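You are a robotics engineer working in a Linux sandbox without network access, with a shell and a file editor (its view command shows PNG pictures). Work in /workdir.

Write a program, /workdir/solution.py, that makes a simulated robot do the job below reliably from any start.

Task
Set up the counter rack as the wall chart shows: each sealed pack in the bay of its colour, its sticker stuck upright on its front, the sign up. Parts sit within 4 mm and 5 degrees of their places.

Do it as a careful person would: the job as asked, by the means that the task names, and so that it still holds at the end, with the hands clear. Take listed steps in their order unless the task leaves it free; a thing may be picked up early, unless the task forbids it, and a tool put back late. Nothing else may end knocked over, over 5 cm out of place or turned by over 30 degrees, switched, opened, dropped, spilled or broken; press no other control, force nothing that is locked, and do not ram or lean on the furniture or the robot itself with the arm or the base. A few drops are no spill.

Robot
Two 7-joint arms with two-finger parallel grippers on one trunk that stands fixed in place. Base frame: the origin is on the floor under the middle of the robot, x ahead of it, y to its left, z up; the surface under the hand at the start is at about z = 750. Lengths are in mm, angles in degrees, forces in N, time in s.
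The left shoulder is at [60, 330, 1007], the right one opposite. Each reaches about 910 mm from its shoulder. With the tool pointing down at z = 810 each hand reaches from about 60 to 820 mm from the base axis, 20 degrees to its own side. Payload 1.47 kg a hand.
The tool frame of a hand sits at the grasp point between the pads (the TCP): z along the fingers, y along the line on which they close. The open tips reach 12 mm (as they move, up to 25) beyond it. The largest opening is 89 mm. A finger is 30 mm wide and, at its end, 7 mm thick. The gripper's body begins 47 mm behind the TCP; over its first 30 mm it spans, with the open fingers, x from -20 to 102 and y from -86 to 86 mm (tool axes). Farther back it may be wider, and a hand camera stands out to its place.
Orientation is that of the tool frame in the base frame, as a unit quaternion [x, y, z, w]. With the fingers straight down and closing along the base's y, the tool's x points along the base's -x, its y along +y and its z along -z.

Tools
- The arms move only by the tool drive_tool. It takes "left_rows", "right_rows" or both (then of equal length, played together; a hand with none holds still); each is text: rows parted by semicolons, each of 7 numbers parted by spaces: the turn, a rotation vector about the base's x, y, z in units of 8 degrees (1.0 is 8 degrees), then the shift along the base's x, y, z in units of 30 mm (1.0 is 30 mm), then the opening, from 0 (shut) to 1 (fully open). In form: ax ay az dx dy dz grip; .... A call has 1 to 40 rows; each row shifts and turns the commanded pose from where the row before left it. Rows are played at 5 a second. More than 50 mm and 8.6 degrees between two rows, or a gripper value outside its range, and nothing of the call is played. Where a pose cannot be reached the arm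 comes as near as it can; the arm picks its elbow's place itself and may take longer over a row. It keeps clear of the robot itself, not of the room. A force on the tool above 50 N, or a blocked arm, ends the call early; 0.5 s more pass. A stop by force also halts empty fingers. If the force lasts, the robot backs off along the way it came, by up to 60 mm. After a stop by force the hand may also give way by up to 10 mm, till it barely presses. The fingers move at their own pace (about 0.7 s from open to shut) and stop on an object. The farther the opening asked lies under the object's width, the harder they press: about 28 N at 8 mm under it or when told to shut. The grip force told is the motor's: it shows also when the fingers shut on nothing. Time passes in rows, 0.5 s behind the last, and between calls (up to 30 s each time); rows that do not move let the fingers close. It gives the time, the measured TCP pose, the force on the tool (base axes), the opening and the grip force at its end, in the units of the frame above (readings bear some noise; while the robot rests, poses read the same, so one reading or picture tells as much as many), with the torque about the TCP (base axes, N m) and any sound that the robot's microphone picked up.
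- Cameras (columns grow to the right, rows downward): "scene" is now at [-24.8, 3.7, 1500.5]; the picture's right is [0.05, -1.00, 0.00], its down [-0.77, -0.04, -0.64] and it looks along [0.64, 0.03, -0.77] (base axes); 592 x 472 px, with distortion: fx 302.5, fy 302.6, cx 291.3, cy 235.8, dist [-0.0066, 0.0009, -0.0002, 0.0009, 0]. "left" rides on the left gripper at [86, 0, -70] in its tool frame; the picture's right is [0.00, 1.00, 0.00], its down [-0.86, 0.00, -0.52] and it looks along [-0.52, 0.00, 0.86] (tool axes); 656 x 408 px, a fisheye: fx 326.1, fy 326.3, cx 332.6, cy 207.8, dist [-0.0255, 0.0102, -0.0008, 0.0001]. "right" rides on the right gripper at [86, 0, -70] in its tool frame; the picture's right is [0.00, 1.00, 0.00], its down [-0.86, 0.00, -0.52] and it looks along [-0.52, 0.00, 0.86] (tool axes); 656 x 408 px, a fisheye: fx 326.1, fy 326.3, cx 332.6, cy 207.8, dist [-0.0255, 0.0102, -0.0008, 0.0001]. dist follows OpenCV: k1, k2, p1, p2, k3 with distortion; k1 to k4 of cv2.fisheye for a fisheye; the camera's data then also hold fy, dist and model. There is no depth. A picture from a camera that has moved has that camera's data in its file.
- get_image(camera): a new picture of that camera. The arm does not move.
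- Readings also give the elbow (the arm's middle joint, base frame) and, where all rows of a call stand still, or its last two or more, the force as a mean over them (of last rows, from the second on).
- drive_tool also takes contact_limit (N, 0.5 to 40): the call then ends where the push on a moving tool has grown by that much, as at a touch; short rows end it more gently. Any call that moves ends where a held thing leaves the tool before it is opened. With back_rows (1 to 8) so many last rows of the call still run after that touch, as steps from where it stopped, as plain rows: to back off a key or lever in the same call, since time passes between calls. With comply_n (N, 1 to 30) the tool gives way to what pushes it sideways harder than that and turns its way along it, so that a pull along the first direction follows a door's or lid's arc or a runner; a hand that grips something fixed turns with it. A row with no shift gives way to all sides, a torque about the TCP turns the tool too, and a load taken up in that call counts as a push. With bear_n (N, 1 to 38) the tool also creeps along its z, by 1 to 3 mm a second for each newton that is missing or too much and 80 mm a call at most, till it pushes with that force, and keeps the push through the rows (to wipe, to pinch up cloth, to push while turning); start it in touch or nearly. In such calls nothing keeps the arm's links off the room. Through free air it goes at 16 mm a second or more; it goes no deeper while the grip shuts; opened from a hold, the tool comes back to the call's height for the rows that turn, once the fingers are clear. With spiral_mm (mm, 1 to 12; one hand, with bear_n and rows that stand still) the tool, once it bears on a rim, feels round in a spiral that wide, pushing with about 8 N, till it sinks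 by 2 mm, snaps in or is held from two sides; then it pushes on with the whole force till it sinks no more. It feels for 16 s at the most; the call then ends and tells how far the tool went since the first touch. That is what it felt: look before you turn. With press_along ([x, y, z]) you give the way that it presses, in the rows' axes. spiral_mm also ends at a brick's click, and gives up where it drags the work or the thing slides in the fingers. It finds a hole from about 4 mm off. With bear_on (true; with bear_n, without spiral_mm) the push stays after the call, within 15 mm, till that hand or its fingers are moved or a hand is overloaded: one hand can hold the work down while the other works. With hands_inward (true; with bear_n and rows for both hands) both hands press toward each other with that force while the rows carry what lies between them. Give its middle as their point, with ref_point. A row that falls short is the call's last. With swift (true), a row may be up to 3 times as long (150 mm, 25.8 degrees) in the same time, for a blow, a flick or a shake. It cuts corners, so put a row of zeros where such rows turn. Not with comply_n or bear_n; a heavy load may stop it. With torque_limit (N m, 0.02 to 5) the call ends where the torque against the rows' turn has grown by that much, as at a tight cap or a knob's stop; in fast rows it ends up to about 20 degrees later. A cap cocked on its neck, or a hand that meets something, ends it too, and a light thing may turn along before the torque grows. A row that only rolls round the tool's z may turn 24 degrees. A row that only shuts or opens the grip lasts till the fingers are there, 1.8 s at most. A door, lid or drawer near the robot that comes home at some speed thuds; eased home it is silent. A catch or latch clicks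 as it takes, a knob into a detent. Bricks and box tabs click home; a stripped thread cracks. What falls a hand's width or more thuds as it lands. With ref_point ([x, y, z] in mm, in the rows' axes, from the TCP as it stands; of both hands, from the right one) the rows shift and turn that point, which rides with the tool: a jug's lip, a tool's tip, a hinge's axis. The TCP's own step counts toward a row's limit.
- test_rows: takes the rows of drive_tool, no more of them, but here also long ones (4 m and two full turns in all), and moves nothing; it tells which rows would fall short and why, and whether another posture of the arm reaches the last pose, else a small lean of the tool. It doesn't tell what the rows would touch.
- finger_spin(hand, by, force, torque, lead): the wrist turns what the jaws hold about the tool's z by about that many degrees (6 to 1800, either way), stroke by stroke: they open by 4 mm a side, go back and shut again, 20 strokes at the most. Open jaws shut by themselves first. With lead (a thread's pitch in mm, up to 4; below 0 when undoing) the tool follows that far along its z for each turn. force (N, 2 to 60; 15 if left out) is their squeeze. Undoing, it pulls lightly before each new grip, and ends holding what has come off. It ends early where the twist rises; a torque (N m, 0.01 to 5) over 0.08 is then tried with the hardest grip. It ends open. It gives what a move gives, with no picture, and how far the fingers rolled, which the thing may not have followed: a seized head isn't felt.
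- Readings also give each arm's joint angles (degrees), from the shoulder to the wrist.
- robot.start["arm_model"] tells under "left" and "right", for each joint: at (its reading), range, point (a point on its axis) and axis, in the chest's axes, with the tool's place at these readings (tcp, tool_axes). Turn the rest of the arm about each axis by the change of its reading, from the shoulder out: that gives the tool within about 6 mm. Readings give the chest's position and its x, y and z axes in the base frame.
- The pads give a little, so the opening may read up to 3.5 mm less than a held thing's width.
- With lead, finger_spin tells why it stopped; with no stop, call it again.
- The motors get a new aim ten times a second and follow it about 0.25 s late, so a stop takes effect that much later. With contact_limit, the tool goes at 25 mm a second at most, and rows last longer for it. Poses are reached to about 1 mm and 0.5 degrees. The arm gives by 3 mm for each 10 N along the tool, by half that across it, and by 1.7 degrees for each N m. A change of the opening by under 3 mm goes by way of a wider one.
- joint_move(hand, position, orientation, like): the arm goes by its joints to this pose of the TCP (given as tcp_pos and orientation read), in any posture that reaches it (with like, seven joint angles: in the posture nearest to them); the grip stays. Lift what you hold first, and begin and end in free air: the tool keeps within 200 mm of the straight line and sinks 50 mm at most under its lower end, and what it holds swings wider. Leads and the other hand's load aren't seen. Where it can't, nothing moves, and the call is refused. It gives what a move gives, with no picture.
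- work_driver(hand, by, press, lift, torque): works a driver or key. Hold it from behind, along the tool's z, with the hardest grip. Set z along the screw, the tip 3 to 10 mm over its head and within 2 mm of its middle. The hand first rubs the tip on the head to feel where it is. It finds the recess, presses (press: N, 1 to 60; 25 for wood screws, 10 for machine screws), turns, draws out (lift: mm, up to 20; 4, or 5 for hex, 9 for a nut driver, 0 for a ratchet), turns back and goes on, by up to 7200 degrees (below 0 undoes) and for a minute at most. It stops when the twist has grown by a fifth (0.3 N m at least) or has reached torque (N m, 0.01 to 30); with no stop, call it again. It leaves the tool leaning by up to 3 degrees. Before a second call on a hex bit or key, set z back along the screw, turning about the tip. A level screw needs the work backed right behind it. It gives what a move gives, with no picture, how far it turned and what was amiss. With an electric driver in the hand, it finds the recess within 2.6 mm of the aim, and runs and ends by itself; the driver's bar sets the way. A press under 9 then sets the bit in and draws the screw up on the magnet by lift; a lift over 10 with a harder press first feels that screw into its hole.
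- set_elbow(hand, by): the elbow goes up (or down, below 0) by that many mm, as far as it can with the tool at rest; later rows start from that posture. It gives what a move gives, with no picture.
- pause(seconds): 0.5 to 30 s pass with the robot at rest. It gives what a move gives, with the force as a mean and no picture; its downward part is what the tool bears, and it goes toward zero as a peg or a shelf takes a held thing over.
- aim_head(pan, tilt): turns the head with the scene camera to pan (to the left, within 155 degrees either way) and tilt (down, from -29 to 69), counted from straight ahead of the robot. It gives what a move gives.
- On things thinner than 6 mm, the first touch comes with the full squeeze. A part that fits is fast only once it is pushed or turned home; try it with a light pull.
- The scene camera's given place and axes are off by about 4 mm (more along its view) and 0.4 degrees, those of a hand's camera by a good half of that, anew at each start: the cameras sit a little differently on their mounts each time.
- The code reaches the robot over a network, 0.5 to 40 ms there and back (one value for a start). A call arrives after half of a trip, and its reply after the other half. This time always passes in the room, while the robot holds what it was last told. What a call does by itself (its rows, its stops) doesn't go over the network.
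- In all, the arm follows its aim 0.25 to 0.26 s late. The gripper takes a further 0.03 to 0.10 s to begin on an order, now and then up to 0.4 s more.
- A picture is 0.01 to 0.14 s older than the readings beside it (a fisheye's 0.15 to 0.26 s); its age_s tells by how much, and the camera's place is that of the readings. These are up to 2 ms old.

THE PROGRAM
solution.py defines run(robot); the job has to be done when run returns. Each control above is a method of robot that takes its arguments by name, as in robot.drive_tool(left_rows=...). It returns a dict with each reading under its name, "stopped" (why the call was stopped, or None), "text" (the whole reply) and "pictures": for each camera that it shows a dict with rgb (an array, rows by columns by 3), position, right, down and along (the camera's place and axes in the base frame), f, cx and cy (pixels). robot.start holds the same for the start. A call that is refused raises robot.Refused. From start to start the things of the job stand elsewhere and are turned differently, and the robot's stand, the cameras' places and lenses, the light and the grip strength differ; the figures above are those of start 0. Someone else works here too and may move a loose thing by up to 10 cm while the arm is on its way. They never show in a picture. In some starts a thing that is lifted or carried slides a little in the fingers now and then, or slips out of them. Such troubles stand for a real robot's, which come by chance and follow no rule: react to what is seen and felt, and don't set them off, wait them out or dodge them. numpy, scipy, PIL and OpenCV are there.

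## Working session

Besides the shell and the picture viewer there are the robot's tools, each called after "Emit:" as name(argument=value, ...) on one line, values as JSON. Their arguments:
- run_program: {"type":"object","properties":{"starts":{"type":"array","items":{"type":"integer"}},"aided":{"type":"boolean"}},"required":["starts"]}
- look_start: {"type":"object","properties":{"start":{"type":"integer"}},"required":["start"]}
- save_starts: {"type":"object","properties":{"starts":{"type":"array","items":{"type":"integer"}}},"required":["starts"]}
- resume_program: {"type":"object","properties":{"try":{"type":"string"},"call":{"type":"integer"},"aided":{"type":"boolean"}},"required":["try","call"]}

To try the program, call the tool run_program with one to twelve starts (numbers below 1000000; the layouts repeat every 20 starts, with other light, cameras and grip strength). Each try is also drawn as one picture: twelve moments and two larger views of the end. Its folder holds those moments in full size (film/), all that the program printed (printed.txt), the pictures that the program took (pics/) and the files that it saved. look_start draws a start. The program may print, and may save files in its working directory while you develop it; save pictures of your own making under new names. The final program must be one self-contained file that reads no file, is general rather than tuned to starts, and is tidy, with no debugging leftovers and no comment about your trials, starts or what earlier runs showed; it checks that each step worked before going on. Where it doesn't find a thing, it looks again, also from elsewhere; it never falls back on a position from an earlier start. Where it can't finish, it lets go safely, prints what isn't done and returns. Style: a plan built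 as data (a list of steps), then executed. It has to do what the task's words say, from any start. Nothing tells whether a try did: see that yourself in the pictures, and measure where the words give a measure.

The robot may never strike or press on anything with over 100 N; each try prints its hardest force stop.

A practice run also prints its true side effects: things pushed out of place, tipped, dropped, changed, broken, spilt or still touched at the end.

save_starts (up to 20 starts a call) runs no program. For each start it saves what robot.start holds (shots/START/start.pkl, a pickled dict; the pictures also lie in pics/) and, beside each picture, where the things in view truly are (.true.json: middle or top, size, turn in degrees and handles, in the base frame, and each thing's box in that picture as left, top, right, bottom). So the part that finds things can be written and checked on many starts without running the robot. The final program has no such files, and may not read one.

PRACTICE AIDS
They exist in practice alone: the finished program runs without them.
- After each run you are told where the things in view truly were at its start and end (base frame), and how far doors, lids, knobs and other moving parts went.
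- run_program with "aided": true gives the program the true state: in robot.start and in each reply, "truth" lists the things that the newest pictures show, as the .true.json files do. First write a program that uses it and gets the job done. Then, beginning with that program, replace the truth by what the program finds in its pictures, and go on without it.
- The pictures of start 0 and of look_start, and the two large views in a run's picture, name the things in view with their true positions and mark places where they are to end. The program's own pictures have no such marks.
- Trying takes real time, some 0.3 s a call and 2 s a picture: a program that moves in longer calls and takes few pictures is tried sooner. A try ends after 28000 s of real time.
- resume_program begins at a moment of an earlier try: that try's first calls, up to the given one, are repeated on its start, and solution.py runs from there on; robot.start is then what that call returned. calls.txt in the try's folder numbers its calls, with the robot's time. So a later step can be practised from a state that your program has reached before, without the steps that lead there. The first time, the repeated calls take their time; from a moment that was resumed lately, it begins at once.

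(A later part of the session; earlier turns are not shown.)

```bash
cd /workdir && cat src/b_hand.py src/d_control.py src/e_cell.py
```

```text
# ---------------------------------------------------------------- solids and the room between them

class Box:
    def __init__(self, pose, low, high):
        self.pose = pose * Pose(np.add(low, high) / 2)
        self.half = np.abs(np.subtract(high, low)) / 2

    def carried(self, pose):
        return Box(pose * self.pose, -self.half, self.half)

    def distance(self, points):
        """How far points lie outside (above 0) or inside (below 0)."""
        beyond = np.abs((points - self.pose.p) @ self.pose.R) - self.half
        return np.linalg.norm(np.maximum(beyond, 0), axis=-1) + np.minimum(beyond.max(-1), 0)

    def skin(self, spacing):
        """Points all over its faces."""
        steps = [np.linspace(-h, h, int(np.ceil(2 * h / spacing)) + 1) for h in self.half]
        points = grid(*steps)
        return self.pose(points[(np.abs(points) > self.half - 1e-6).any(1)])

    def outline(self, eye, step):
        """The lines of its outline as seen from the eye, for `Edges`."""
        eye, axes, lines = self.pose.inverse()(eye), np.eye(3), []
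        for along in range(3):
            for first, second in ((1, 1), (1, -1), (-1, 1), (-1, -1)):
                normals = first * axes[along - 1], second * axes[along - 2]
                facing = [eye @ normal > self.half @ abs(normal) for normal in normals]
                if facing[0] != facing[1]:
                    middle, reach = self.half * sum(normals), (self.half[along] - 2) * axes[along]
                    lines.append((self.pose(middle - reach), self.pose(middle + reach), self.pose.R @ sum(normals), step))
        return lines


class Drum:
    """An upright cylinder that stands on the origin of its pose."""

    def __init__(self, pose, radius, height):
        self.pose, self.radius, self.height = pose, radius, height

    def carried(self, pose):
        return Drum(pose * self.pose, self.radius, self.height)

    def distance(self, points):
        points = points - self.pose.p
        beyond = np.stack([np.hypot(points[:, 0], points[:, 1]) - self.radius, points[:, 2] - self.height], -1)
        return np.linalg.norm(np.maximum(beyond, 0), axis=-1) + np.minimum(beyond.max(-1), 0)

    def skin(self, spacing):
        return self.pose(np.vstack([ring(self.radius, z, int(7 * self.radius / spacing)) for z in (0, self.height)]))


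def ring(radius, z, count):
    angles = np.linspace(0, 2 * np.pi, count, endpoint=False)
    return np.column_stack([radius * np.cos(angles), radius * np.sin(angles), np.full(count, z)])


def rod(start, end, width, depth):
    """A box from start to end; its width lies as near to x as can be."""
    length = np.linalg.norm(np.subtract(end, start))
    return Box(Pose(start, axes_from(np.subtract(end, start), X)), (-depth / 2, -width / 2, 0), (depth / 2, width / 2, length))


def room(points, solids):
    """The least distance from the points to the solids."""
    return min((solid.distance(points).min() for solid in solids), default=np.inf)


# ---------------------------------------------------------------- the hand's shape

MOUNT = Pose((85.5, 0, -70), axes_from((-0.5167, 0, 0.8562), (-0.8562, 0, -0.5167)))
FULL_OPENING = 89.0
DARKER = (-1, -1, -1)


def tip_reach(opening):
    """How far the fingertips stand beyond the TCP; they swing on links of 55 mm."""
    return np.sqrt(55 ** 2 - (35.5 - (FULL_OPENING - opening) / 2) ** 2) - 30


def finger_solids(opening):
    y, z = opening / 2, tip_reach(opening)
    return [Box(Pose(), (-15, side * y, z - back), (15, side * (y + thick), z - short))
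            for side in (1, -1) for short, back, thick in ((0, 11, 7), (11, 42, 12))]


def body_solids(opening):
    """All of the hand but the fingers: knuckles, palm, camera and wrist."""
    y, z = opening / 2, tip_reach(opening)
    wide, back = np.interp(opening, (0, 64, 89), (55, 74, 82)), np.interp(opening, (0, 64, 89), (42, 56, 67))
    knuckles = [rod((0, side * (y + 10), z - 40), (0, side * wide, 3 - back), 18, 17) for side in (1, -1)]
    return knuckles + [Box(Pose(), (-9, -wide, -back - 10), (9, wide, -back)), Box(Pose(), (-24, -49, -150), (32, 49, -47)),
                       Box(Pose(), (-55, -20, -120), (-24, 20, -80)), Box(MOUNT, (-13, -13, -22), (13, 13, 6)),
                       rod((32, 0, -122), (80, 0, -88), 12, 12), Box(Pose(), (-42, -45, -260), (42, 45, -150))]


def hand_solids(opening):
    return finger_solids(opening) + body_solids(opening)


def skin_of(solids, spacing=12):
    return np.vstack([solid.skin(spacing) for solid in solids])


def leaning_grasp(tip, toward, lean, width):
    """The tool with its fingertips at `tip`, leaning from the vertical toward a direction, its camera on the upper side."""
    z = turn(np.cross(Z, toward), lean) @ -Z
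    return Pose(tip - tip_reach(width) * z, axes_from(z, np.cross(Z, toward)))


def viewpoint(target, along, distance):
    """The tool's pose from which its camera looks along a direction at the target, from under the fingers."""
    along = unit(along)
    return Pose(target - distance * along, axes_from(along, Z)) * MOUNT.inverse()


def finger_edges(opening):
    y, z = opening / 2, tip_reach(opening)
    lines = []
    for side in (np.array([1, 1, 1]), np.array([1, -1, 1])):
        lines += [(side * (-15, y + 0.15, z - 24), side * (-15, y + 0.15, z - 4), -side * Y, DARKER),
                  (side * (-11, y + 1, z), side * (11, y + 1, z), -side * Y, DARKER),
                  (side * (15, y + 3, z - 2.3), side * (15, y + 6, z - 2.3), Z, DARKER),
                  (side * (15, y + 7.1, z - 14), side * (15, y + 7.1, z - 3), side * Y, DARKER),
                  (side * (15, y + 8, z - 36), side * (15, y + 8, z - 21), side * Y, DARKER)]
    return Edges(lines, 3.5)


def mount_error_from(picture, opening):
    """Where the camera truly sits against its given place, judged by the fingers' outline; and how well that fits."""
    view = View(picture)
    view.pose, view.rgb = Pose(), 30 * np.log(view.rgb + 25)
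    edges = finger_edges(opening)
    tool, quality = fit_edges([view], lambda *_: edges, MOUNT.inverse(), (5, 5, 5, 0, 0, 0), (14, 10, 5, 3, 2))
    return MOUNT.inverse() * tool.inverse(), quality



# ---------------------------------------------------------------- moving the arms

class Trouble(Exception):
    """A step can't go on as planned."""


class Kinematics:
    def __init__(self, start, side):
        model = start["arm_model"][side]
        chest = Pose(start["chest position"], np.transpose(start["chest axes"]))
        self.home, self.limits = np.array(model["at"]), np.array(model["range"])
        self.points = chest(model["point"])
        self.axes = np.array([unit(chest.R @ axis) for axis in model["axis"]])
        self.tool = chest * Pose(model["tcp"], np.transpose(model["tool_axes"]))

    def forward(self, joints):
        """The tool's pose, a point on each joint's axis, and the axes."""
        turns = Rotation.from_rotvec(self.axes * (joints - self.home)[:, None], degrees=True).as_matrix()
        R, p, points, axes = np.eye(3), np.zeros(3), [], []
        for step, point, axis in zip(turns, self.points, self.axes):
            points.append(R @ point + p)
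            axes.append(R @ axis)
            R, p = R @ step, points[-1] - R @ step @ point
        return Pose(p, R) * self.tool, np.array(points), np.array(axes)

    def inverse(self, goal, joints):
        """The joint angles near the given ones that reach the goal, or None. A shift of 300 mm counts as a radian."""
        for _ in range(25):
            tool, points, axes = self.forward(joints)
            miss = np.r_[(goal.p - tool.p) / 300, np.radians(rotvec(goal.R @ tool.R.T))]
            if np.linalg.norm(miss) < 0.004:
                return joints
            jacobian = np.vstack([np.cross(axes, tool.p - points).T / 300, axes.T])
            step = np.degrees(jacobian.T @ np.linalg.solve(jacobian @ jacobian.T + 1e-3 * np.eye(6), miss))
            joints = np.clip(joints + step * min(1, 30 / abs(step).max()), self.limits[:, 0] + 2, self.limits[:, 1] - 2)
        return None

    def strain(self, joints):
        """Grows near the joints' limits, with a stretched arm or wrist, and with a low elbow or wrist."""
        play = np.minimum(joints - self.limits[:, 0], self.limits[:, 1] - joints)
        elbow, wrist = self.forward(joints)[1][3:5, 2] - TABLE
        lacks = np.r_[20 - play, 0.7 * (60 - joints[3]), 0.7 * (20 - abs(joints[5])), (350 - elbow) / 5, (190 - wrist) / 2]
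        return np.sum(np.maximum(0, lacks) ** 2) / 10 + abs(joints[2]) / 15

    def follow(self, path, joints):
        """The greatest strain on the way along the path from these joint angles."""
        worst = 0
        for goal in path:
            joints = self.inverse(goal, joints)
            if joints is None:
                return np.inf
            worst = max(worst, self.strain(joints))
        return worst

    def posture(self, path):
        """The easiest joint angles for path[0] from which the rest of the path can be followed, and the strain."""
        to_goal = path[0].p - self.points[0]
        bearing = np.degrees(np.arctan2(to_goal[1], to_goal[0])) * np.sign(self.axes[0][2])
        best = None, np.inf
        for swivel in (0, 50, -50):
            for roll in (-110, 0, 110):
                joints = self.inverse(path[0], np.array([bearing + swivel, -10, -0.8 * swivel, 110, 0, 70, roll]))
                if joints is not None and self.strain(joints) < best[1] - 1:
                    strain = self.follow(path, joints)
                    best = (joints, strain) if strain < best[1] else best
        return best


class Hand:
    def __init__(self, robot, side, readings):
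        self.robot, self.side, self.readings = robot, side, readings
        self.outward = Y if side == "left" else -Y
        self.arm = Kinematics(robot.start, side)
        self.aim, self.opening = self.pose, FULL_OPENING
        self.mount_error, self.table_colour = None, GREY
        self.load, self.hold = None, None

    def _read(self, name):
        return np.array(self.readings[f"{self.side}_{name}"], float)

    pose = property(lambda self: Pose(self._read("tcp_pos"), Rotation.from_quat(self._read("orientation")).as_matrix()))
    joints = property(lambda self: self._read("joint angles"))
    width = property(lambda self: float(self._read("grip_width")))

    def solids(self):
        return [solid.carried(self.pose) for solid in hand_solids(self.width)]

    def skin(self):
        """Points all over the hand and what it holds, in the tool's frame."""
        return np.vstack([skin_of(hand_solids(self.width), 25), self.hold(skin_of(self.load.shape))])

    def _note(self, reply, goal, slack):
        """Takes in a reply. A push by either hand resets the commanded pose, so `aim` is drawn toward the readings."""
        self.readings.update(reply)
        if self.load:
            self.load.pose = self.pose * self.hold
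        distance, angle = self.pose.gap(goal)
        on_course = not reply["stopped"] and distance < slack and angle < slack / 2
        self.aim = goal.toward(self.pose, 0.35 if on_course else 1)
        return on_course

    def _rows(self, poses):
        """The rows that lead from the pose last commanded through these poses."""
        rows = [(*rotvec(end.R @ start.R.T) / 8, *(end.p - start.p) / 30, self.opening / FULL_OPENING)
                for start, end in zip([self.aim, *poses], poses)]
        return {f"{self.side}_rows": ";".join(" ".join(f"{value:.5f}" for value in row) for row in rows)}

    def reaches(self, path):
        return "fall short" not in self.robot.test_rows(**self._rows(thinned(path, 40)))["text"]

    def drive(self, *goals, step=25.0, rest=1, **options):
        """Goes straight from goal to goal, `step` mm a row at most. Tells whether it arrived."""
        poses = between([self.aim, *goals], step, min(8.2, step / 1.5)) + [(self.aim, *goals)[-1]] * rest
        for first in range(0, len(poses), 40):
            batch = poses[first:first + 40]
            if not self._note(self.robot.drive_tool(**self._rows(batch), **options), batch[-1], 6 + step / 5):
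                return False
        return True

    def move(self, *goals, **options):
        if not self.drive(*goals, **options):
            raise Trouble(f"the {self.side} hand didn't arrive ({self.readings['stopped'] or 'out of reach'})")

    def feel(self, *goals, step=5.0):
        """Goes slowly and stops at a touch. Tells whether it arrived."""
        return self.drive(*goals, step=step, contact_limit=5)

    def press(self, direction, *goals, **options):
        """Bears lightly along the direction, while standing or on the way through the goals."""
        self.drive(*goals, step=4, rest=1 if goals else 10, bear_n=3, press_along=direction.tolist(), **options)
        self.aim = self.pose

    def grip(self, opening):
        if opening != self.opening:
            self.opening = opening
            self.drive(rest=3)

    def back_off(self, distance):
        self.move(self.aim * Pose(-distance * Z), step=10)

    def swing(self, goal, joints):
        """Goes by its joints, through free air."""
        reply = self.robot.joint_move(hand=self.side, position=goal.p.tolist(), like=joints.tolist(),
                                      orientation=Rotation.from_matrix(goal.R).as_quat().tolist())
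        if not self._note(reply, goal, 8):
            raise Trouble(f"the {self.side} hand didn't arrive ({reply['stopped']})")

    def raise_elbow(self):
        """An elbow that has sunk toward the chest is in the other arm's way."""
        if self._read("elbow")[2] < self.arm.points[0][2] + 270:
            self._note(self.robot.set_elbow(hand=self.side, by=300), self.aim, 8)

    def aloft(self, pose, height, joints):
        """The pose at that height at least, drawn in toward the shoulder as far as the arm needs it."""
        pose = pose.shifted(max(0, height - pose.p[2]) * Z)
        inward = unit((self.arm.points[0] - pose.p) * (1, 1, 0))
        for by in range(0, 200, 20):
            reaching = self.arm.inverse(pose.shifted(by * inward), joints)
            if reaching is not None and reaching[3] > 45:
                return pose.shifted(by * inward), reaching
        return pose, joints

    def picture(self):
        self.readings.update(self.robot.pause(seconds=0.5))
        return self.robot.get_image(camera=self.side)["pictures"][self.side]


# ---------------------------------------------------------------- the work cell: what is where, and how to get about

TABLE_SOLID = Box(Pose(), (0, -1500, 0), (1500, 1500, TABLE))
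SURVEY_SPOTS = {"right": [(440, -300, 1070)], "left": [(440, 30, 1070), (440, 320, 1070)]}
SURVEY_SHIFTS = [(0, 0, 0), (70, 70, -20), (30, -70, 0)]


class Cell:
    def __init__(self, robot):
        readings = dict(robot.start)
        self.hands = {side: Hand(robot, side, readings) for side in ("right", "left")}
        self.rack, self.sign, self.stand, self.bowl, self.posts = Rack(), Sign(), Stand(), Bowl(), [Post(), Post()]
        self.packs = {flavour: Pack(flavour) for flavour in FLAVOURS}
        self.stickers = {flavour: Sticker(flavour) for flavour in FLAVOURS}
        self.footprints, self.survey_shifts = np.empty((0, 2)), itertools.cycle(SURVEY_SHIFTS)

    things = property(lambda self: [self.rack, self.sign, self.stand, self.bowl, *self.packs.values(), *self.posts])

    def other(self, hand):
        return self.hands["left" if hand.side == "right" else "right"]

    def obstacles(self, *but):
        return [solid for thing in self.things if thing not in but for solid in thing.solids()]

    def is_on_table(self, point):
        """Whether the point lies well within the ground on which things have been seen."""
        return (ConvexHull(self.footprints).equations @ (*point[:2], 1)).max() < -20

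    # seeing

    def look(self, hand):
        picture = hand.picture()
        hands = [solid.carried(hand.pose) for solid in hand_solids(hand.width)[:8]] + self.other(hand).solids()
        if hand.mount_error is None:
            error, quality = mount_error_from(picture, hand.width)
            hand.mount_error = error if quality > 0.6 else Pose()
            hand.table_colour = View(picture).without(hands).table_colour()
        return View(picture, hand.mount_error, hand.table_colour).without(hands)

    def unblocked(self, views, thing):
        """The views without whatever stands in front of the thing; for a post, also without the rack, whose wood is like its own."""
        if thing is self.rack:
            covers = [solid for other in self.things if other is not thing for solid in other.cover()]
            return [view.without(covers) for view in views]
        points, alike = thing.pose(0.7 * skin_of(thing.shape, 30)), self.rack.solids() if thing in self.posts else []
        sights = [np.linspace(points, view.pose.p, 50).reshape(-1, 3) for view in views]
        return [view.without(alike + [solid for solid in self.obstacles(thing) if room(sight, [solid]) < -1])
                for view, sight in zip(views, sights)]

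    def put(self, thing, pose):
        """Notes a thing's pose. What sits in the rack goes with the rack."""
        thing.pose = pose
        for part in self.things:
            if part.place:
                part.pose = self.rack.pose * part.place

    def find(self, thing, views, area, least_merit=0):
        """Seeks the thing within the area, clear of all others."""
        skin, others = skin_of(thing.shape), self.obstacles(thing, *[part for part in self.things if part.place])
        for pose, merit in thing.sightings(views, area):
            if merit > least_merit and room(pose(skin), others) > -5 and room(pose(0.5 * skin), others) > 0:
                self.put(thing, pose)
                return True
        return False

    def find_fallen(self, thing, views):
        """Seeks a part that has fallen. It may lean on something, and the sign may lie on its side."""
        others, best = self.obstacles(thing), 0
        for guise in (Sign(), ToppledSign()) if thing is self.sign else (thing,):
            for tilt in (np.eye(3), *guise.tilts):
                for pose, merit in guise.sightings(views, WORK_AREA, tilt):
                    gap = room(pose(skin_of(guise.shape)), others)
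                    merit *= (gap > -8) * (1 if pose.is_level else 0.85 * (gap < 8))
                    if merit > best:
                        best, guise.pose, guise.fallen = merit, pose, True
                        self.sign = guise if isinstance(guise, Sign) else self.sign
        return best > 0

    def recognise(self, thing, views):
        """Notes just where a thing stands, if that is about where it did. Gives the merit."""
        pose, merit = thing.judge(self.unblocked(views, thing), thing.pose)
        if merit:
            self.put(thing, pose)
        return merit

    def track(self, thing, views):
        """Finds a thing again: where it was, or where someone has moved it."""
        merit, nearby = self.recognise(thing, views), np.r_[thing.pose.p[:2] - 130, thing.pose.p[:2] + 130]
        return merit > 0.6 or self.find(thing, self.unblocked(views, thing), nearby, 1.3 * merit) or merit > 0

    def track_neighbours(self, thing, views):
        for other in self.things:
            if other not in (thing, self.rack) and other.pose and not other.place:
                clear = self.unblocked(views, other)
                if other.shown(clear) > 0.8 and other.likeness(clear, other.pose) < other.least_likeness:
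                    self.track(other, views)

    def track_rack(self, views):
        """Notes where just the rack stands, while a part is on its way to it."""
        if not self.recognise(self.rack, views):
            raise Trouble("the rack isn't where it was")

    def survey(self):
        """Looks over the whole table, and again from other spots while something is missing."""
        for _ in SURVEY_SHIFTS:
            shift, views = next(self.survey_shifts), []
            for side, hand in self.hands.items():
                for spot in SURVEY_SPOTS[side]:
                    self.go(hand, Pose(np.add(spot, shift), DOWN), opening=FULL_OPENING)
                    views.append(self.look(hand))
                self.park(hand)
            if self.find_rack(views) and self.find_loose_things(views):
                return
        if not self.rack.bays:
            raise Trouble("the rack and its bays aren't to be seen")

    def find_rack(self, views):
        rack = self.rack
        if not (rack.pose and self.track(rack, views) or self.find(rack, views, WORK_AREA)):
            return False
        rack.bays = rack.bays or rack.read_bays(views)
        return bool(rack.bays and self.recognise(rack, views))

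    def find_loose_things(self, views):
        """Tells whether all were seen. One that wasn't still counts as standing where it last did."""
        loose = [thing for thing in self.things if thing is not self.rack and not thing.place]
        lost = {thing: thing.pose for thing in loose if thing.fallen or not (thing.pose and self.track(thing, views))}
        for thing in lost:
            thing.pose = None
        found = []
        for thing in sorted(lost, key=lambda thing: thing.fallen):
            clear = [view.without(self.obstacles()) for view in views]
            found.append(self.find_fallen(thing, clear) if thing.fallen else self.find(thing, clear, WORK_AREA))
        for thing, pose in lost.items():
            thing.pose = thing.pose or pose
        self.footprints = np.vstack([self.footprints, skin_of(self.obstacles(self.bowl), 100)[:, :2]])
        return all(found)

    def refit(self, thing, views, grasp_point):
        """Finds a held thing that may have slid or turned between the pads. Gives its pose and how well that fits."""
        views, pivot = self.unblocked(views, thing), Pose(thing.pose.inverse()(grasp_point))
        edges = [thing.edges(view, thing.pose) for view in views]

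        def merit(poses):
            points = np.array([pose(thing.pattern.points) for pose in poses])
            support = sum(edge_support(view, poses, lines, 1.6) + thing.pattern.stands_out(view, points)
                          for view, lines in zip(views, edges))
            return support - 0.002 * np.array([np.hypot(*pose.gap(thing.pose)) for pose in poses])

        slides = np.array(list(itertools.product(*[range(-21 * free, 21 * free + 1, 3) for free in thing.play])))
        poses = [(thing.pose * pivot).nudged(slide) * pivot.inverse() for slide in slides]
        merits, guesses = merit(poses), [thing.pose]
        for _ in range(4):
            guesses.append(poses[merits.argmax()])
            merits[np.linalg.norm(slides - slides[merits.argmax()], axis=1) < 8] = -np.inf
        freedom = np.where(thing.play, 15, (0.7, 1, 1, 0.5, 0.5, 0.5))
        poses, fits = zip(*[thing.fit(views, guess, freedom, reaches=(5, 4, 3, 2, 2, 2)) for guess in guesses])
        best = np.argmax(merit(poses) + fits)
        return poses[best], fits[best]

    # getting about

    def clearance(self, hand, skin, poses, *but):
        return room(np.vstack([pose(skin) for pose in poses]), self.obstacles(hand.load, *but))

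    def go(self, hand, *path, opening):
        """Takes the hand to path[0], in a posture from which it can follow the rest of the path."""
        goal, (joints, strain) = path[0], hand.arm.posture(path)
        if joints is None:
            raise Trouble(f"the {hand.side} arm can't reach that far")
        skin, straight = skin_of(hand_solids(max(opening, hand.width)), 20), between([hand.aim, goal], 30, 15)
        room_at_ends = self.clearance(hand, skin, [hand.aim, goal])
        hand.opening = hand.opening if hand.load else opening
        if (self.clearance(hand, skin, straight) >= min(30, room_at_ends - 1)
                and hand.arm.follow([*straight, *path], hand.joints) < strain + 20 and hand.reaches([*straight, *path])):
            return hand.move(goal, step=35)
        height = max([TABLE + 150, *skin_of([TABLE_SOLID, *self.obstacles()], 3000)[:, 2]]) + 125
        if hand.aim.p[2] < height - 5:
            hand.drive(hand.aloft(hand.aim, height, hand.joints)[0], step=35)
        if hand.pose.p[2] < height - 30:
            raise Trouble(f"the {hand.side} hand can't rise clear of the things")
        hand.swing(*hand.aloft(goal, height, joints))
        if hand.aim.gap(goal)[0] > 2:
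            hand.move(goal, step=35)

    def park(self, hand):
        spot = Pose((330, 0, 1080) + 560 * hand.outward, DOWN)
        if hand.pose.gap(spot)[0] > 20:
            self.go(hand, spot, opening=hand.opening)
        hand.raise_elbow()

    def routes(self, skin, start, end, *but):
        """Ways from above start to above end: turning the short or the long way round, straight or bowed toward the robot."""
        for bow, winding in itertools.product((0, 120), (0, -np.sign(rotvec(end.R @ start.R.T)[2]))):
            corners = [start.toward(end, k / 4) for k in range(5)]
            corners = [Pose(pose.p - bow * np.sin(k * np.pi / 4) * X, turn(Z, 90 * k * winding) @ pose.R) for k, pose in enumerate(corners)]
            yield self.lifted(skin, [start] + between(corners, 16, 8), *but)

    def carry(self, hand, goal):
        """Takes the hand and what it holds to above the goal, by the route that is easiest on the arm."""
        routes = self.routes(hand.skin(), hand.aim, goal, hand.load)
        hand.move(*min(routes, key=lambda route: hand.arm.follow([*route[::2], goal], hand.joints) + len(route) / 4), step=16)

    def lifted(self, skin, poses, *but):
        """The poses, raised into one arch that passes over everything."""
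        obstacles, heights = [TABLE_SOLID, *self.obstacles(*but)], []
        for pose in poses:
            points, lift = pose(skin), 0
            while (lack := 20 - room(points + lift * Z, obstacles)) > 0:
                lift += lack + 4
            heights.append(pose.p[2] + lift)
        heights = ndimage.maximum_filter1d(heights, 5)
        heights = np.minimum(np.maximum.accumulate(heights), np.maximum.accumulate(heights[::-1])[::-1])
        return [pose.shifted((height - pose.p[2]) * Z) for pose, height in zip(poses, heights)]
```

```bash
cd /workdir && cat src/f_parts.py
```

```text
# ---------------------------------------------------------------- putting parts into the rack

TOLERANCE = np.array([4.0, 5.0])
HOVER = 70 * Z
SOCKET_ALONG, SOCKET_BACK, SOCKET_FLOOR, SIGN_HEIGHT = 120.0, 45.0, 12.0, 190.0
NUDGES = [(0, 0, 0), (0, 0, 0), (2, 0, 0), (-2, 0, 0), (0, -2, 0), (0, 2, 0)]

# A way to fit a part: by which hand, with the tool's pose on the part, and with the part's place in the rack.
Way = namedtuple("Way", "thing side grasp place")

# The openings to reach for a part, to squeeze it, while it is held, and to let it go; whether the other hand's camera
# helps; how far short of its place it may stop; how near to its place it must then be seen (a pack's tilt is hard to
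# see, and is set by its bay); and the way in, as offsets from its place in the rack's axes.
Handling = namedtuple("Handling", "opening squeeze width release watched slack tolerance entry")
HANDLING = {Pack: Handling(66, 48, 56, 64, False, 4, TOLERANCE * (1, 2),
                           [Rack.backrest.R @ offset for offset in ((0, 42, 14), (0, 29, 1.7), (0, -0.5, 1.7))]),
            Post: Handling(32, 0, 14, 30, True, 15, TOLERANCE, [130 * Z, 45 * Z, -10 * Z]),
            Sign: Handling(42, 0, 23, 45, True, 5, TOLERANCE, [45 * Z, 26 * Z, -2 * Z]),
            ToppledSign: Handling(68, 0, 52, 66, True, 5, TOLERANCE, [45 * Z, 26 * Z, -2 * Z])}


def corner_drop(lean):
    """How far a leaning finger's lower corner lies under the middle of its tip."""
    return 15 * np.sin(np.radians(lean))


def from_either_end(cell, way):
    """The way and its like from the part's other end; first the one by which the part is turned less."""
    other = way._replace(grasp=HALF_TURN * way.grasp, place=way.place * HALF_TURN)
    return sorted((way, other), key=lambda each: each.thing.pose.gap(cell.rack.pose * each.place)[1])


def waiting(things):
    """Those that are yet to be fitted. One that leans on something is taken first."""
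    things = [thing for thing in things if thing.pose and not thing.place]
    return [thing for thing in things if not thing.pose.is_level] or things


def pack_ways(cell):
    return [Way(pack, side, leaning_grasp((0, -8, corner_drop(lean) - 10.5), Y, lean, 55), cell.rack.seat(pack.flavour))
            for pack in sorted(waiting(cell.packs.values()), key=lambda pack: pack.pose.p[0])
            for side in ("left", "right") for lean in (30, 20, 40, 12)]


def post_ways(cell, along):
    hands = [("left", axes_from(-X, Y)), ("right", axes_from(X, -Y))]
    ways = [Way(post, side, leaning_grasp((50, 0, corner_drop(lean) - 5), X, lean, 14), Pose((along, SOCKET_BACK, SOCKET_FLOOR + 85), axes))
            for side, axes in (hands if along < 0 else hands[::-1]) for lean in (45, 35) for post in waiting(cell.posts)]
    return [each for way in ways for each in from_either_end(cell, way)]


def sign_ways(cell):
    """An upright sign is held by its faces, from above; one on its side by its top and bottom, and so put up from the front."""
    place, hands = Pose((0, SOCKET_BACK, SIGN_HEIGHT)), (("right", X), ("left", -X))
    if isinstance(cell.sign, ToppledSign):
        return [Way(sign, side, leaning_grasp((along, 0, corner_drop(lean) - depth), toward, lean, 52), place * Pose(R=turn(X, 90)))
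                for sign in waiting([cell.sign]) for along, depth in ((0, 8), (0, 4), (-40, 7), (40, 7))
                for lean in (30, 10) for side, toward in hands]
    ways = [Way(sign, side, leaning_grasp((0, 0, 26 - depth), toward, lean, 23), place)
            for sign in waiting([cell.sign]) for side, toward in hands for lean, depth in ((45, 28), (50, 22), (35, 30))]
    return [each for way in ways for each in from_either_end(cell, way)]


class Fitter:
    """Takes parts from the table and fits them into the rack."""

    def __init__(self, cell):
        self.cell, self.taken_from = cell, None

    def install(self, ways_of, *arguments):
        """Fits one more part, by any of the ways that ways_of(cell, *arguments) gives."""
        cell, ways = self.cell, ways_of(self.cell, *arguments)
        if not ways:
            raise Trouble("the part isn't to be seen")
        hand, way, route = self.approach(ways)
        self.taken_from = way.thing.pose
        self.grasp(hand, way, 0.85 * HOVER)
        hand.move(*route, self.entry(way)[0] * way.grasp, step=16)
        eyes = [hand, self.watcher(hand, way)] if HANDLING[type(way.thing)].watched else [hand]
        for _ in range(3):
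            self.insert(hand, way, eyes)
            self.let_go(hand)
            if self.sits_right(way, eyes):
                aside = cell.rack.pose.inverse()(way.thing.pose.p) - way.place.p
                way.thing.place = way.place.shifted(aside * X)
                return
            self.grasp(hand, way, -55 * hand.aim.z, loose=False)
            self.draw_out(hand, way)
        raise Trouble(f"the {way.thing.name} doesn't come to sit right")

    # planning

    def entry(self, way, nudge=(0, 0, 0)):
        """The part's poses on its way in."""
        return [self.cell.rack.pose * way.place.shifted(offset + nudge) for offset in HANDLING[type(way.thing)].entry]

    def room_to_grasp(self, way, pose):
        skin = skin_of(hand_solids(HANDLING[type(way.thing)].opening), 10)
        descent = [(pose * way.grasp).shifted(share * HOVER) for share in (0, 0.2, 0.5, 1)]
        return self.cell.clearance(self.cell.hands[way.side], skin, descent, way.thing)

    def routes(self, way, pose):
        """The routes by which the arm can bring the part from a pose, each with its cost and the tool's whole path."""
        arm, free = self.cell.hands[way.side].arm, self.room_to_grasp(way, pose)
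        pick, entry = pose * way.grasp, [part * way.grasp for part in self.entry(way)]
        if free < 4 or arm.posture([pick.shifted(HOVER), pick])[1] > 80:
            return
        skin = np.vstack([skin_of(hand_solids(HANDLING[type(way.thing)].width), 25), way.grasp.inverse()(skin_of(way.thing.shape))])
        for route in self.cell.routes(skin, pick, entry[0], way.thing):
            path = [pick.shifted(HOVER), pick, *thinned(route, 2 + len(route) // 2), *entry]
            cost = arm.posture(path)[1] + 6 * max(0, 8 - free)
            if cost < 80:
                yield cost, route, path

    def plan(self, ways):
        """The first way that leaves room for the hand and is easy on the arm, else the easiest one; with its route and path."""
        best, least = None, np.inf
        for way in ways:
            for cost, route, path in self.routes(way, way.thing.pose):
                if cost < least:
                    best, least = (way, route, path), cost
                if least < 20:
                    return best
        return best

    def plan_drag(self, ways):
        """A hand, a part that is hemmed in or leans, and the path by which a fingertip slides it to where it can be grasped."""
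        cell = self.cell
        lying = [way for way in ways if way.thing.draggable and way.thing.pose.p[2] < TABLE + 60]
        for length, way, bearing in itertools.product((30, 50, 75, 100), lying, range(0, 360, 30)):
            thing, by, hand = way.thing, length * turn(Z, bearing) @ X, cell.hands[way.side]
            skin, end = skin_of(thing.shape), thing.laid_flat().shifted(by)
            hemmed, slide = min(8, cell.clearance(hand, skin, [thing.pose], thing)), between([thing.pose, thing.pose.shifted(by)], 10, 10)
            if (cell.is_on_table(end.p) and cell.clearance(hand, skin, slide, thing) > hemmed and cell.clearance(hand, skin, [end], thing) > 0
                    and self.room_to_grasp(way, end) > 12 and any(cost < 50 for cost, *_ in self.routes(way, end))):
                for roll in range(0, 360, 90):
                    touch = self.touching(thing) * flat(0, 0, 0, roll)
                    path = [touch.shifted(HOVER), touch, touch.shifted(by)]
                    if cell.clearance(hand, skin_of(hand_solids(0)), path, thing) > 5 and hand.arm.posture(path)[1] < 60:
                        return hand, thing, path
        raise Trouble(f"there is no way to grasp the {ways[0].thing.name}")

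    @staticmethod
    def touching(thing):
        """The upright tool's pose with its shut fingertips on the part."""
        return Pose(thing.pose(thing.draggable.p) + tip_reach(0) * Z, thing.laid_flat().R @ thing.draggable.R)

    # picking up

    def hover(self, hand, thing, path, opening):
        """Brings the hand to the path's start. Tells whether a close look shows the part where it was taken to be."""
        cell, planned = self.cell, thing.pose
        cell.park(cell.other(hand))
        cell.go(hand, *path, opening=opening)
        views = [cell.look(hand)]
        if not cell.track(thing, views):
            raise Trouble(f"the {thing.name} isn't where it was")
        cell.track_neighbours(thing, views)
        return max(thing.pose.gap(planned)) < 8

    def drag(self, hand, thing, path):
        if not self.hover(hand, thing, path, 0):
            return
        touch, by = self.touching(thing), path[2].p - path[1].p
        if hand.feel(Pose(touch.p + 4 * Z, hand.aim.R)):
            hand.press(-Z)
        if abs(hand.pose.p[2] - touch.p[2]) < (4 if thing.pose.is_level else 20):
            hand.press(-Z, hand.aim.shifted(by))
            thing.pose = thing.laid_flat().shifted(by)
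        hand.move(hand.aim.shifted(HOVER), step=12)
        if not self.cell.track(thing, [self.cell.look(hand)]):
            raise Trouble(f"the {thing.name} isn't where it was pushed")

    def approach(self, ways):
        """Brings a hand over a part that it can grasp and carry to its place."""
        for _ in range(8):
            plan = self.plan(ways)
            if not plan:
                self.drag(*self.plan_drag(ways))
                continue
            way, route, path = plan
            hand = self.cell.hands[way.side]
            if self.hover(hand, way.thing, path, HANDLING[type(way.thing)].opening) and self.room_to_grasp(way, way.thing.pose) > 2:
                if hand.reaches(path):
                    return hand, way, route
                ways = [other for other in ways if other is not way] or ways
        raise Trouble(f"the {ways[0].thing.name} can't be approached")

    def grasp(self, hand, way, offset, loose=True):
        """Comes at the part from that offset and takes hold; of a loose one, only after a last look."""
        thing, handling, pick = way.thing, HANDLING[type(way.thing)], way.thing.pose * way.grasp
        hand.move(pick.shifted(offset), step=10)
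        if hand.feel(pick) and (not loose or self.lies_between_fingers(hand, thing)):
            hand.grip(handling.squeeze)
        if not self.holds(hand, thing):
            hand.grip(handling.opening)
            hand.move(hand.aim.shifted(offset), step=10)
            raise Trouble(f"the fingers didn't get round the {thing.name}")
        hand.load, hand.hold = thing, way.grasp.inverse()

    def lies_between_fingers(self, hand, thing):
        pose, fit = thing.fit(self.cell.unblocked([self.cell.look(hand)], thing), thing.pose, (3, 3, 0, 0, 0, 3))
        return fit > 0.48 and pose.gap(thing.pose)[0] < 4

    @staticmethod
    def holds(hand, thing):
        return abs(hand.width - HANDLING[type(thing)].width + 1) < 3.5

    # fitting

    def watcher(self, holder, way):
        """Turns the free hand's camera on the part, from where it leaves the holding arm room. Gives that hand."""
        hand, entry = self.cell.other(holder), self.entry(way)
        target = entry[1].p - 35 * Z
        for aside, distance in ((0.3, 300), (0.7, 320), (0.1, 350), (1.2, 370)):
            pose = viewpoint(target, self.cell.rack.pose.R @ (aside * hand.outward[1], 1, -0.45 * np.hypot(aside, 1)), distance)
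            if hand.arm.posture([pose])[1] < 80:
                self.cell.go(hand, pose, opening=FULL_OPENING)
                if holder.reaches([part * holder.hold.inverse() for part in entry]):
                    return hand
        raise Trouble(f"the {hand.side} hand finds no place to watch from")

    def measure(self, hand, eyes):
        """Sees how the part sits in the fingers, and where the rack stands."""
        cell, thing = self.cell, hand.load
        if not self.holds(hand, thing):
            raise Trouble(f"the {thing.name} has left the fingers")
        views = [cell.look(eye) for eye in eyes]
        pose, fit = cell.refit(thing, views, hand.pose.p)
        if fit > 0.3:
            slide, thing.pose, hand.hold = max(pose.gap(thing.pose)), pose, hand.pose.inverse() * pose
            if slide > 28:
                raise Trouble(f"the {thing.name} has slid too far in the fingers")
        cell.track_rack(views)

    def insert(self, hand, way, eyes):
        """Feels the part in, with a look before each leg. Where it catches, it tries again a little to the side."""
        for nudge in NUDGES:
            for leg in (0, 1):
                self.measure(hand, eyes)
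                entry = self.entry(way, nudge)
                if not hand.feel(*[part * hand.hold.inverse() for part in entry[leg:leg + 2]], step=4):
                    break
            short = (way.thing.pose.p - (self.cell.rack.pose * way.place).p) @ unit(entry[1].p - entry[2].p)
            if short < HANDLING[type(way.thing)].slack and self.holds(hand, way.thing):
                return
            self.draw_out(hand, way)
        raise Trouble(f"the {way.thing.name} won't go in")

    def draw_out(self, hand, way):
        first, second, last = self.entry(way)
        out = unit(second.p - last.p)
        hand.move(hand.aim.shifted(out * max(0, (second.p - way.thing.pose.p) @ out)), first * hand.hold.inverse(), step=8)

    def let_go(self, hand):
        thing, hand.load = hand.load, None
        hand.grip(HANDLING[type(thing)].release)
        hand.back_off(55)

    def sits_right(self, way, eyes):
        """Notes how the part sits, and tells whether that is its place. In doubt, it also looks from higher up."""
        cell, thing, views = self.cell, way.thing, []
        for again in (False, True, True):
            if again:
                eyes[-1].drive(eyes[-1].aim.shifted(45 * Z) * Pose(-15 * Z))
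            views += [cell.look(eye) for eye in eyes]
            cell.recognise(cell.rack, views)
            thing.pose = place = cell.rack.pose * way.place
            pose, fit = cell.refit(thing, views, place.p)
            thing.pose = pose if fit > thing.least_fit else None
            if thing.pose and all(pose.gap(place) < HANDLING[type(thing)].tolerance):
                return True
        if not thing.pose:
            thing.fallen = True
            raise Trouble(f"the {thing.name} isn't seen in its place")
        return False

    def put_down(self, hand):
        """Lays the held part back where it was taken from; one that has fallen must be sought anew."""
        cell, thing = self.cell, hand.load
        if not self.holds(hand, thing):
            thing.pose, thing.fallen, hand.load = None, True, None
            return
        cell.park(cell.other(hand))
        goal = self.taken_from * hand.hold.inverse()
        cell.carry(hand, goal)
        hand.feel(goal)
        self.let_go(hand)
        thing.pose = self.taken_from
```

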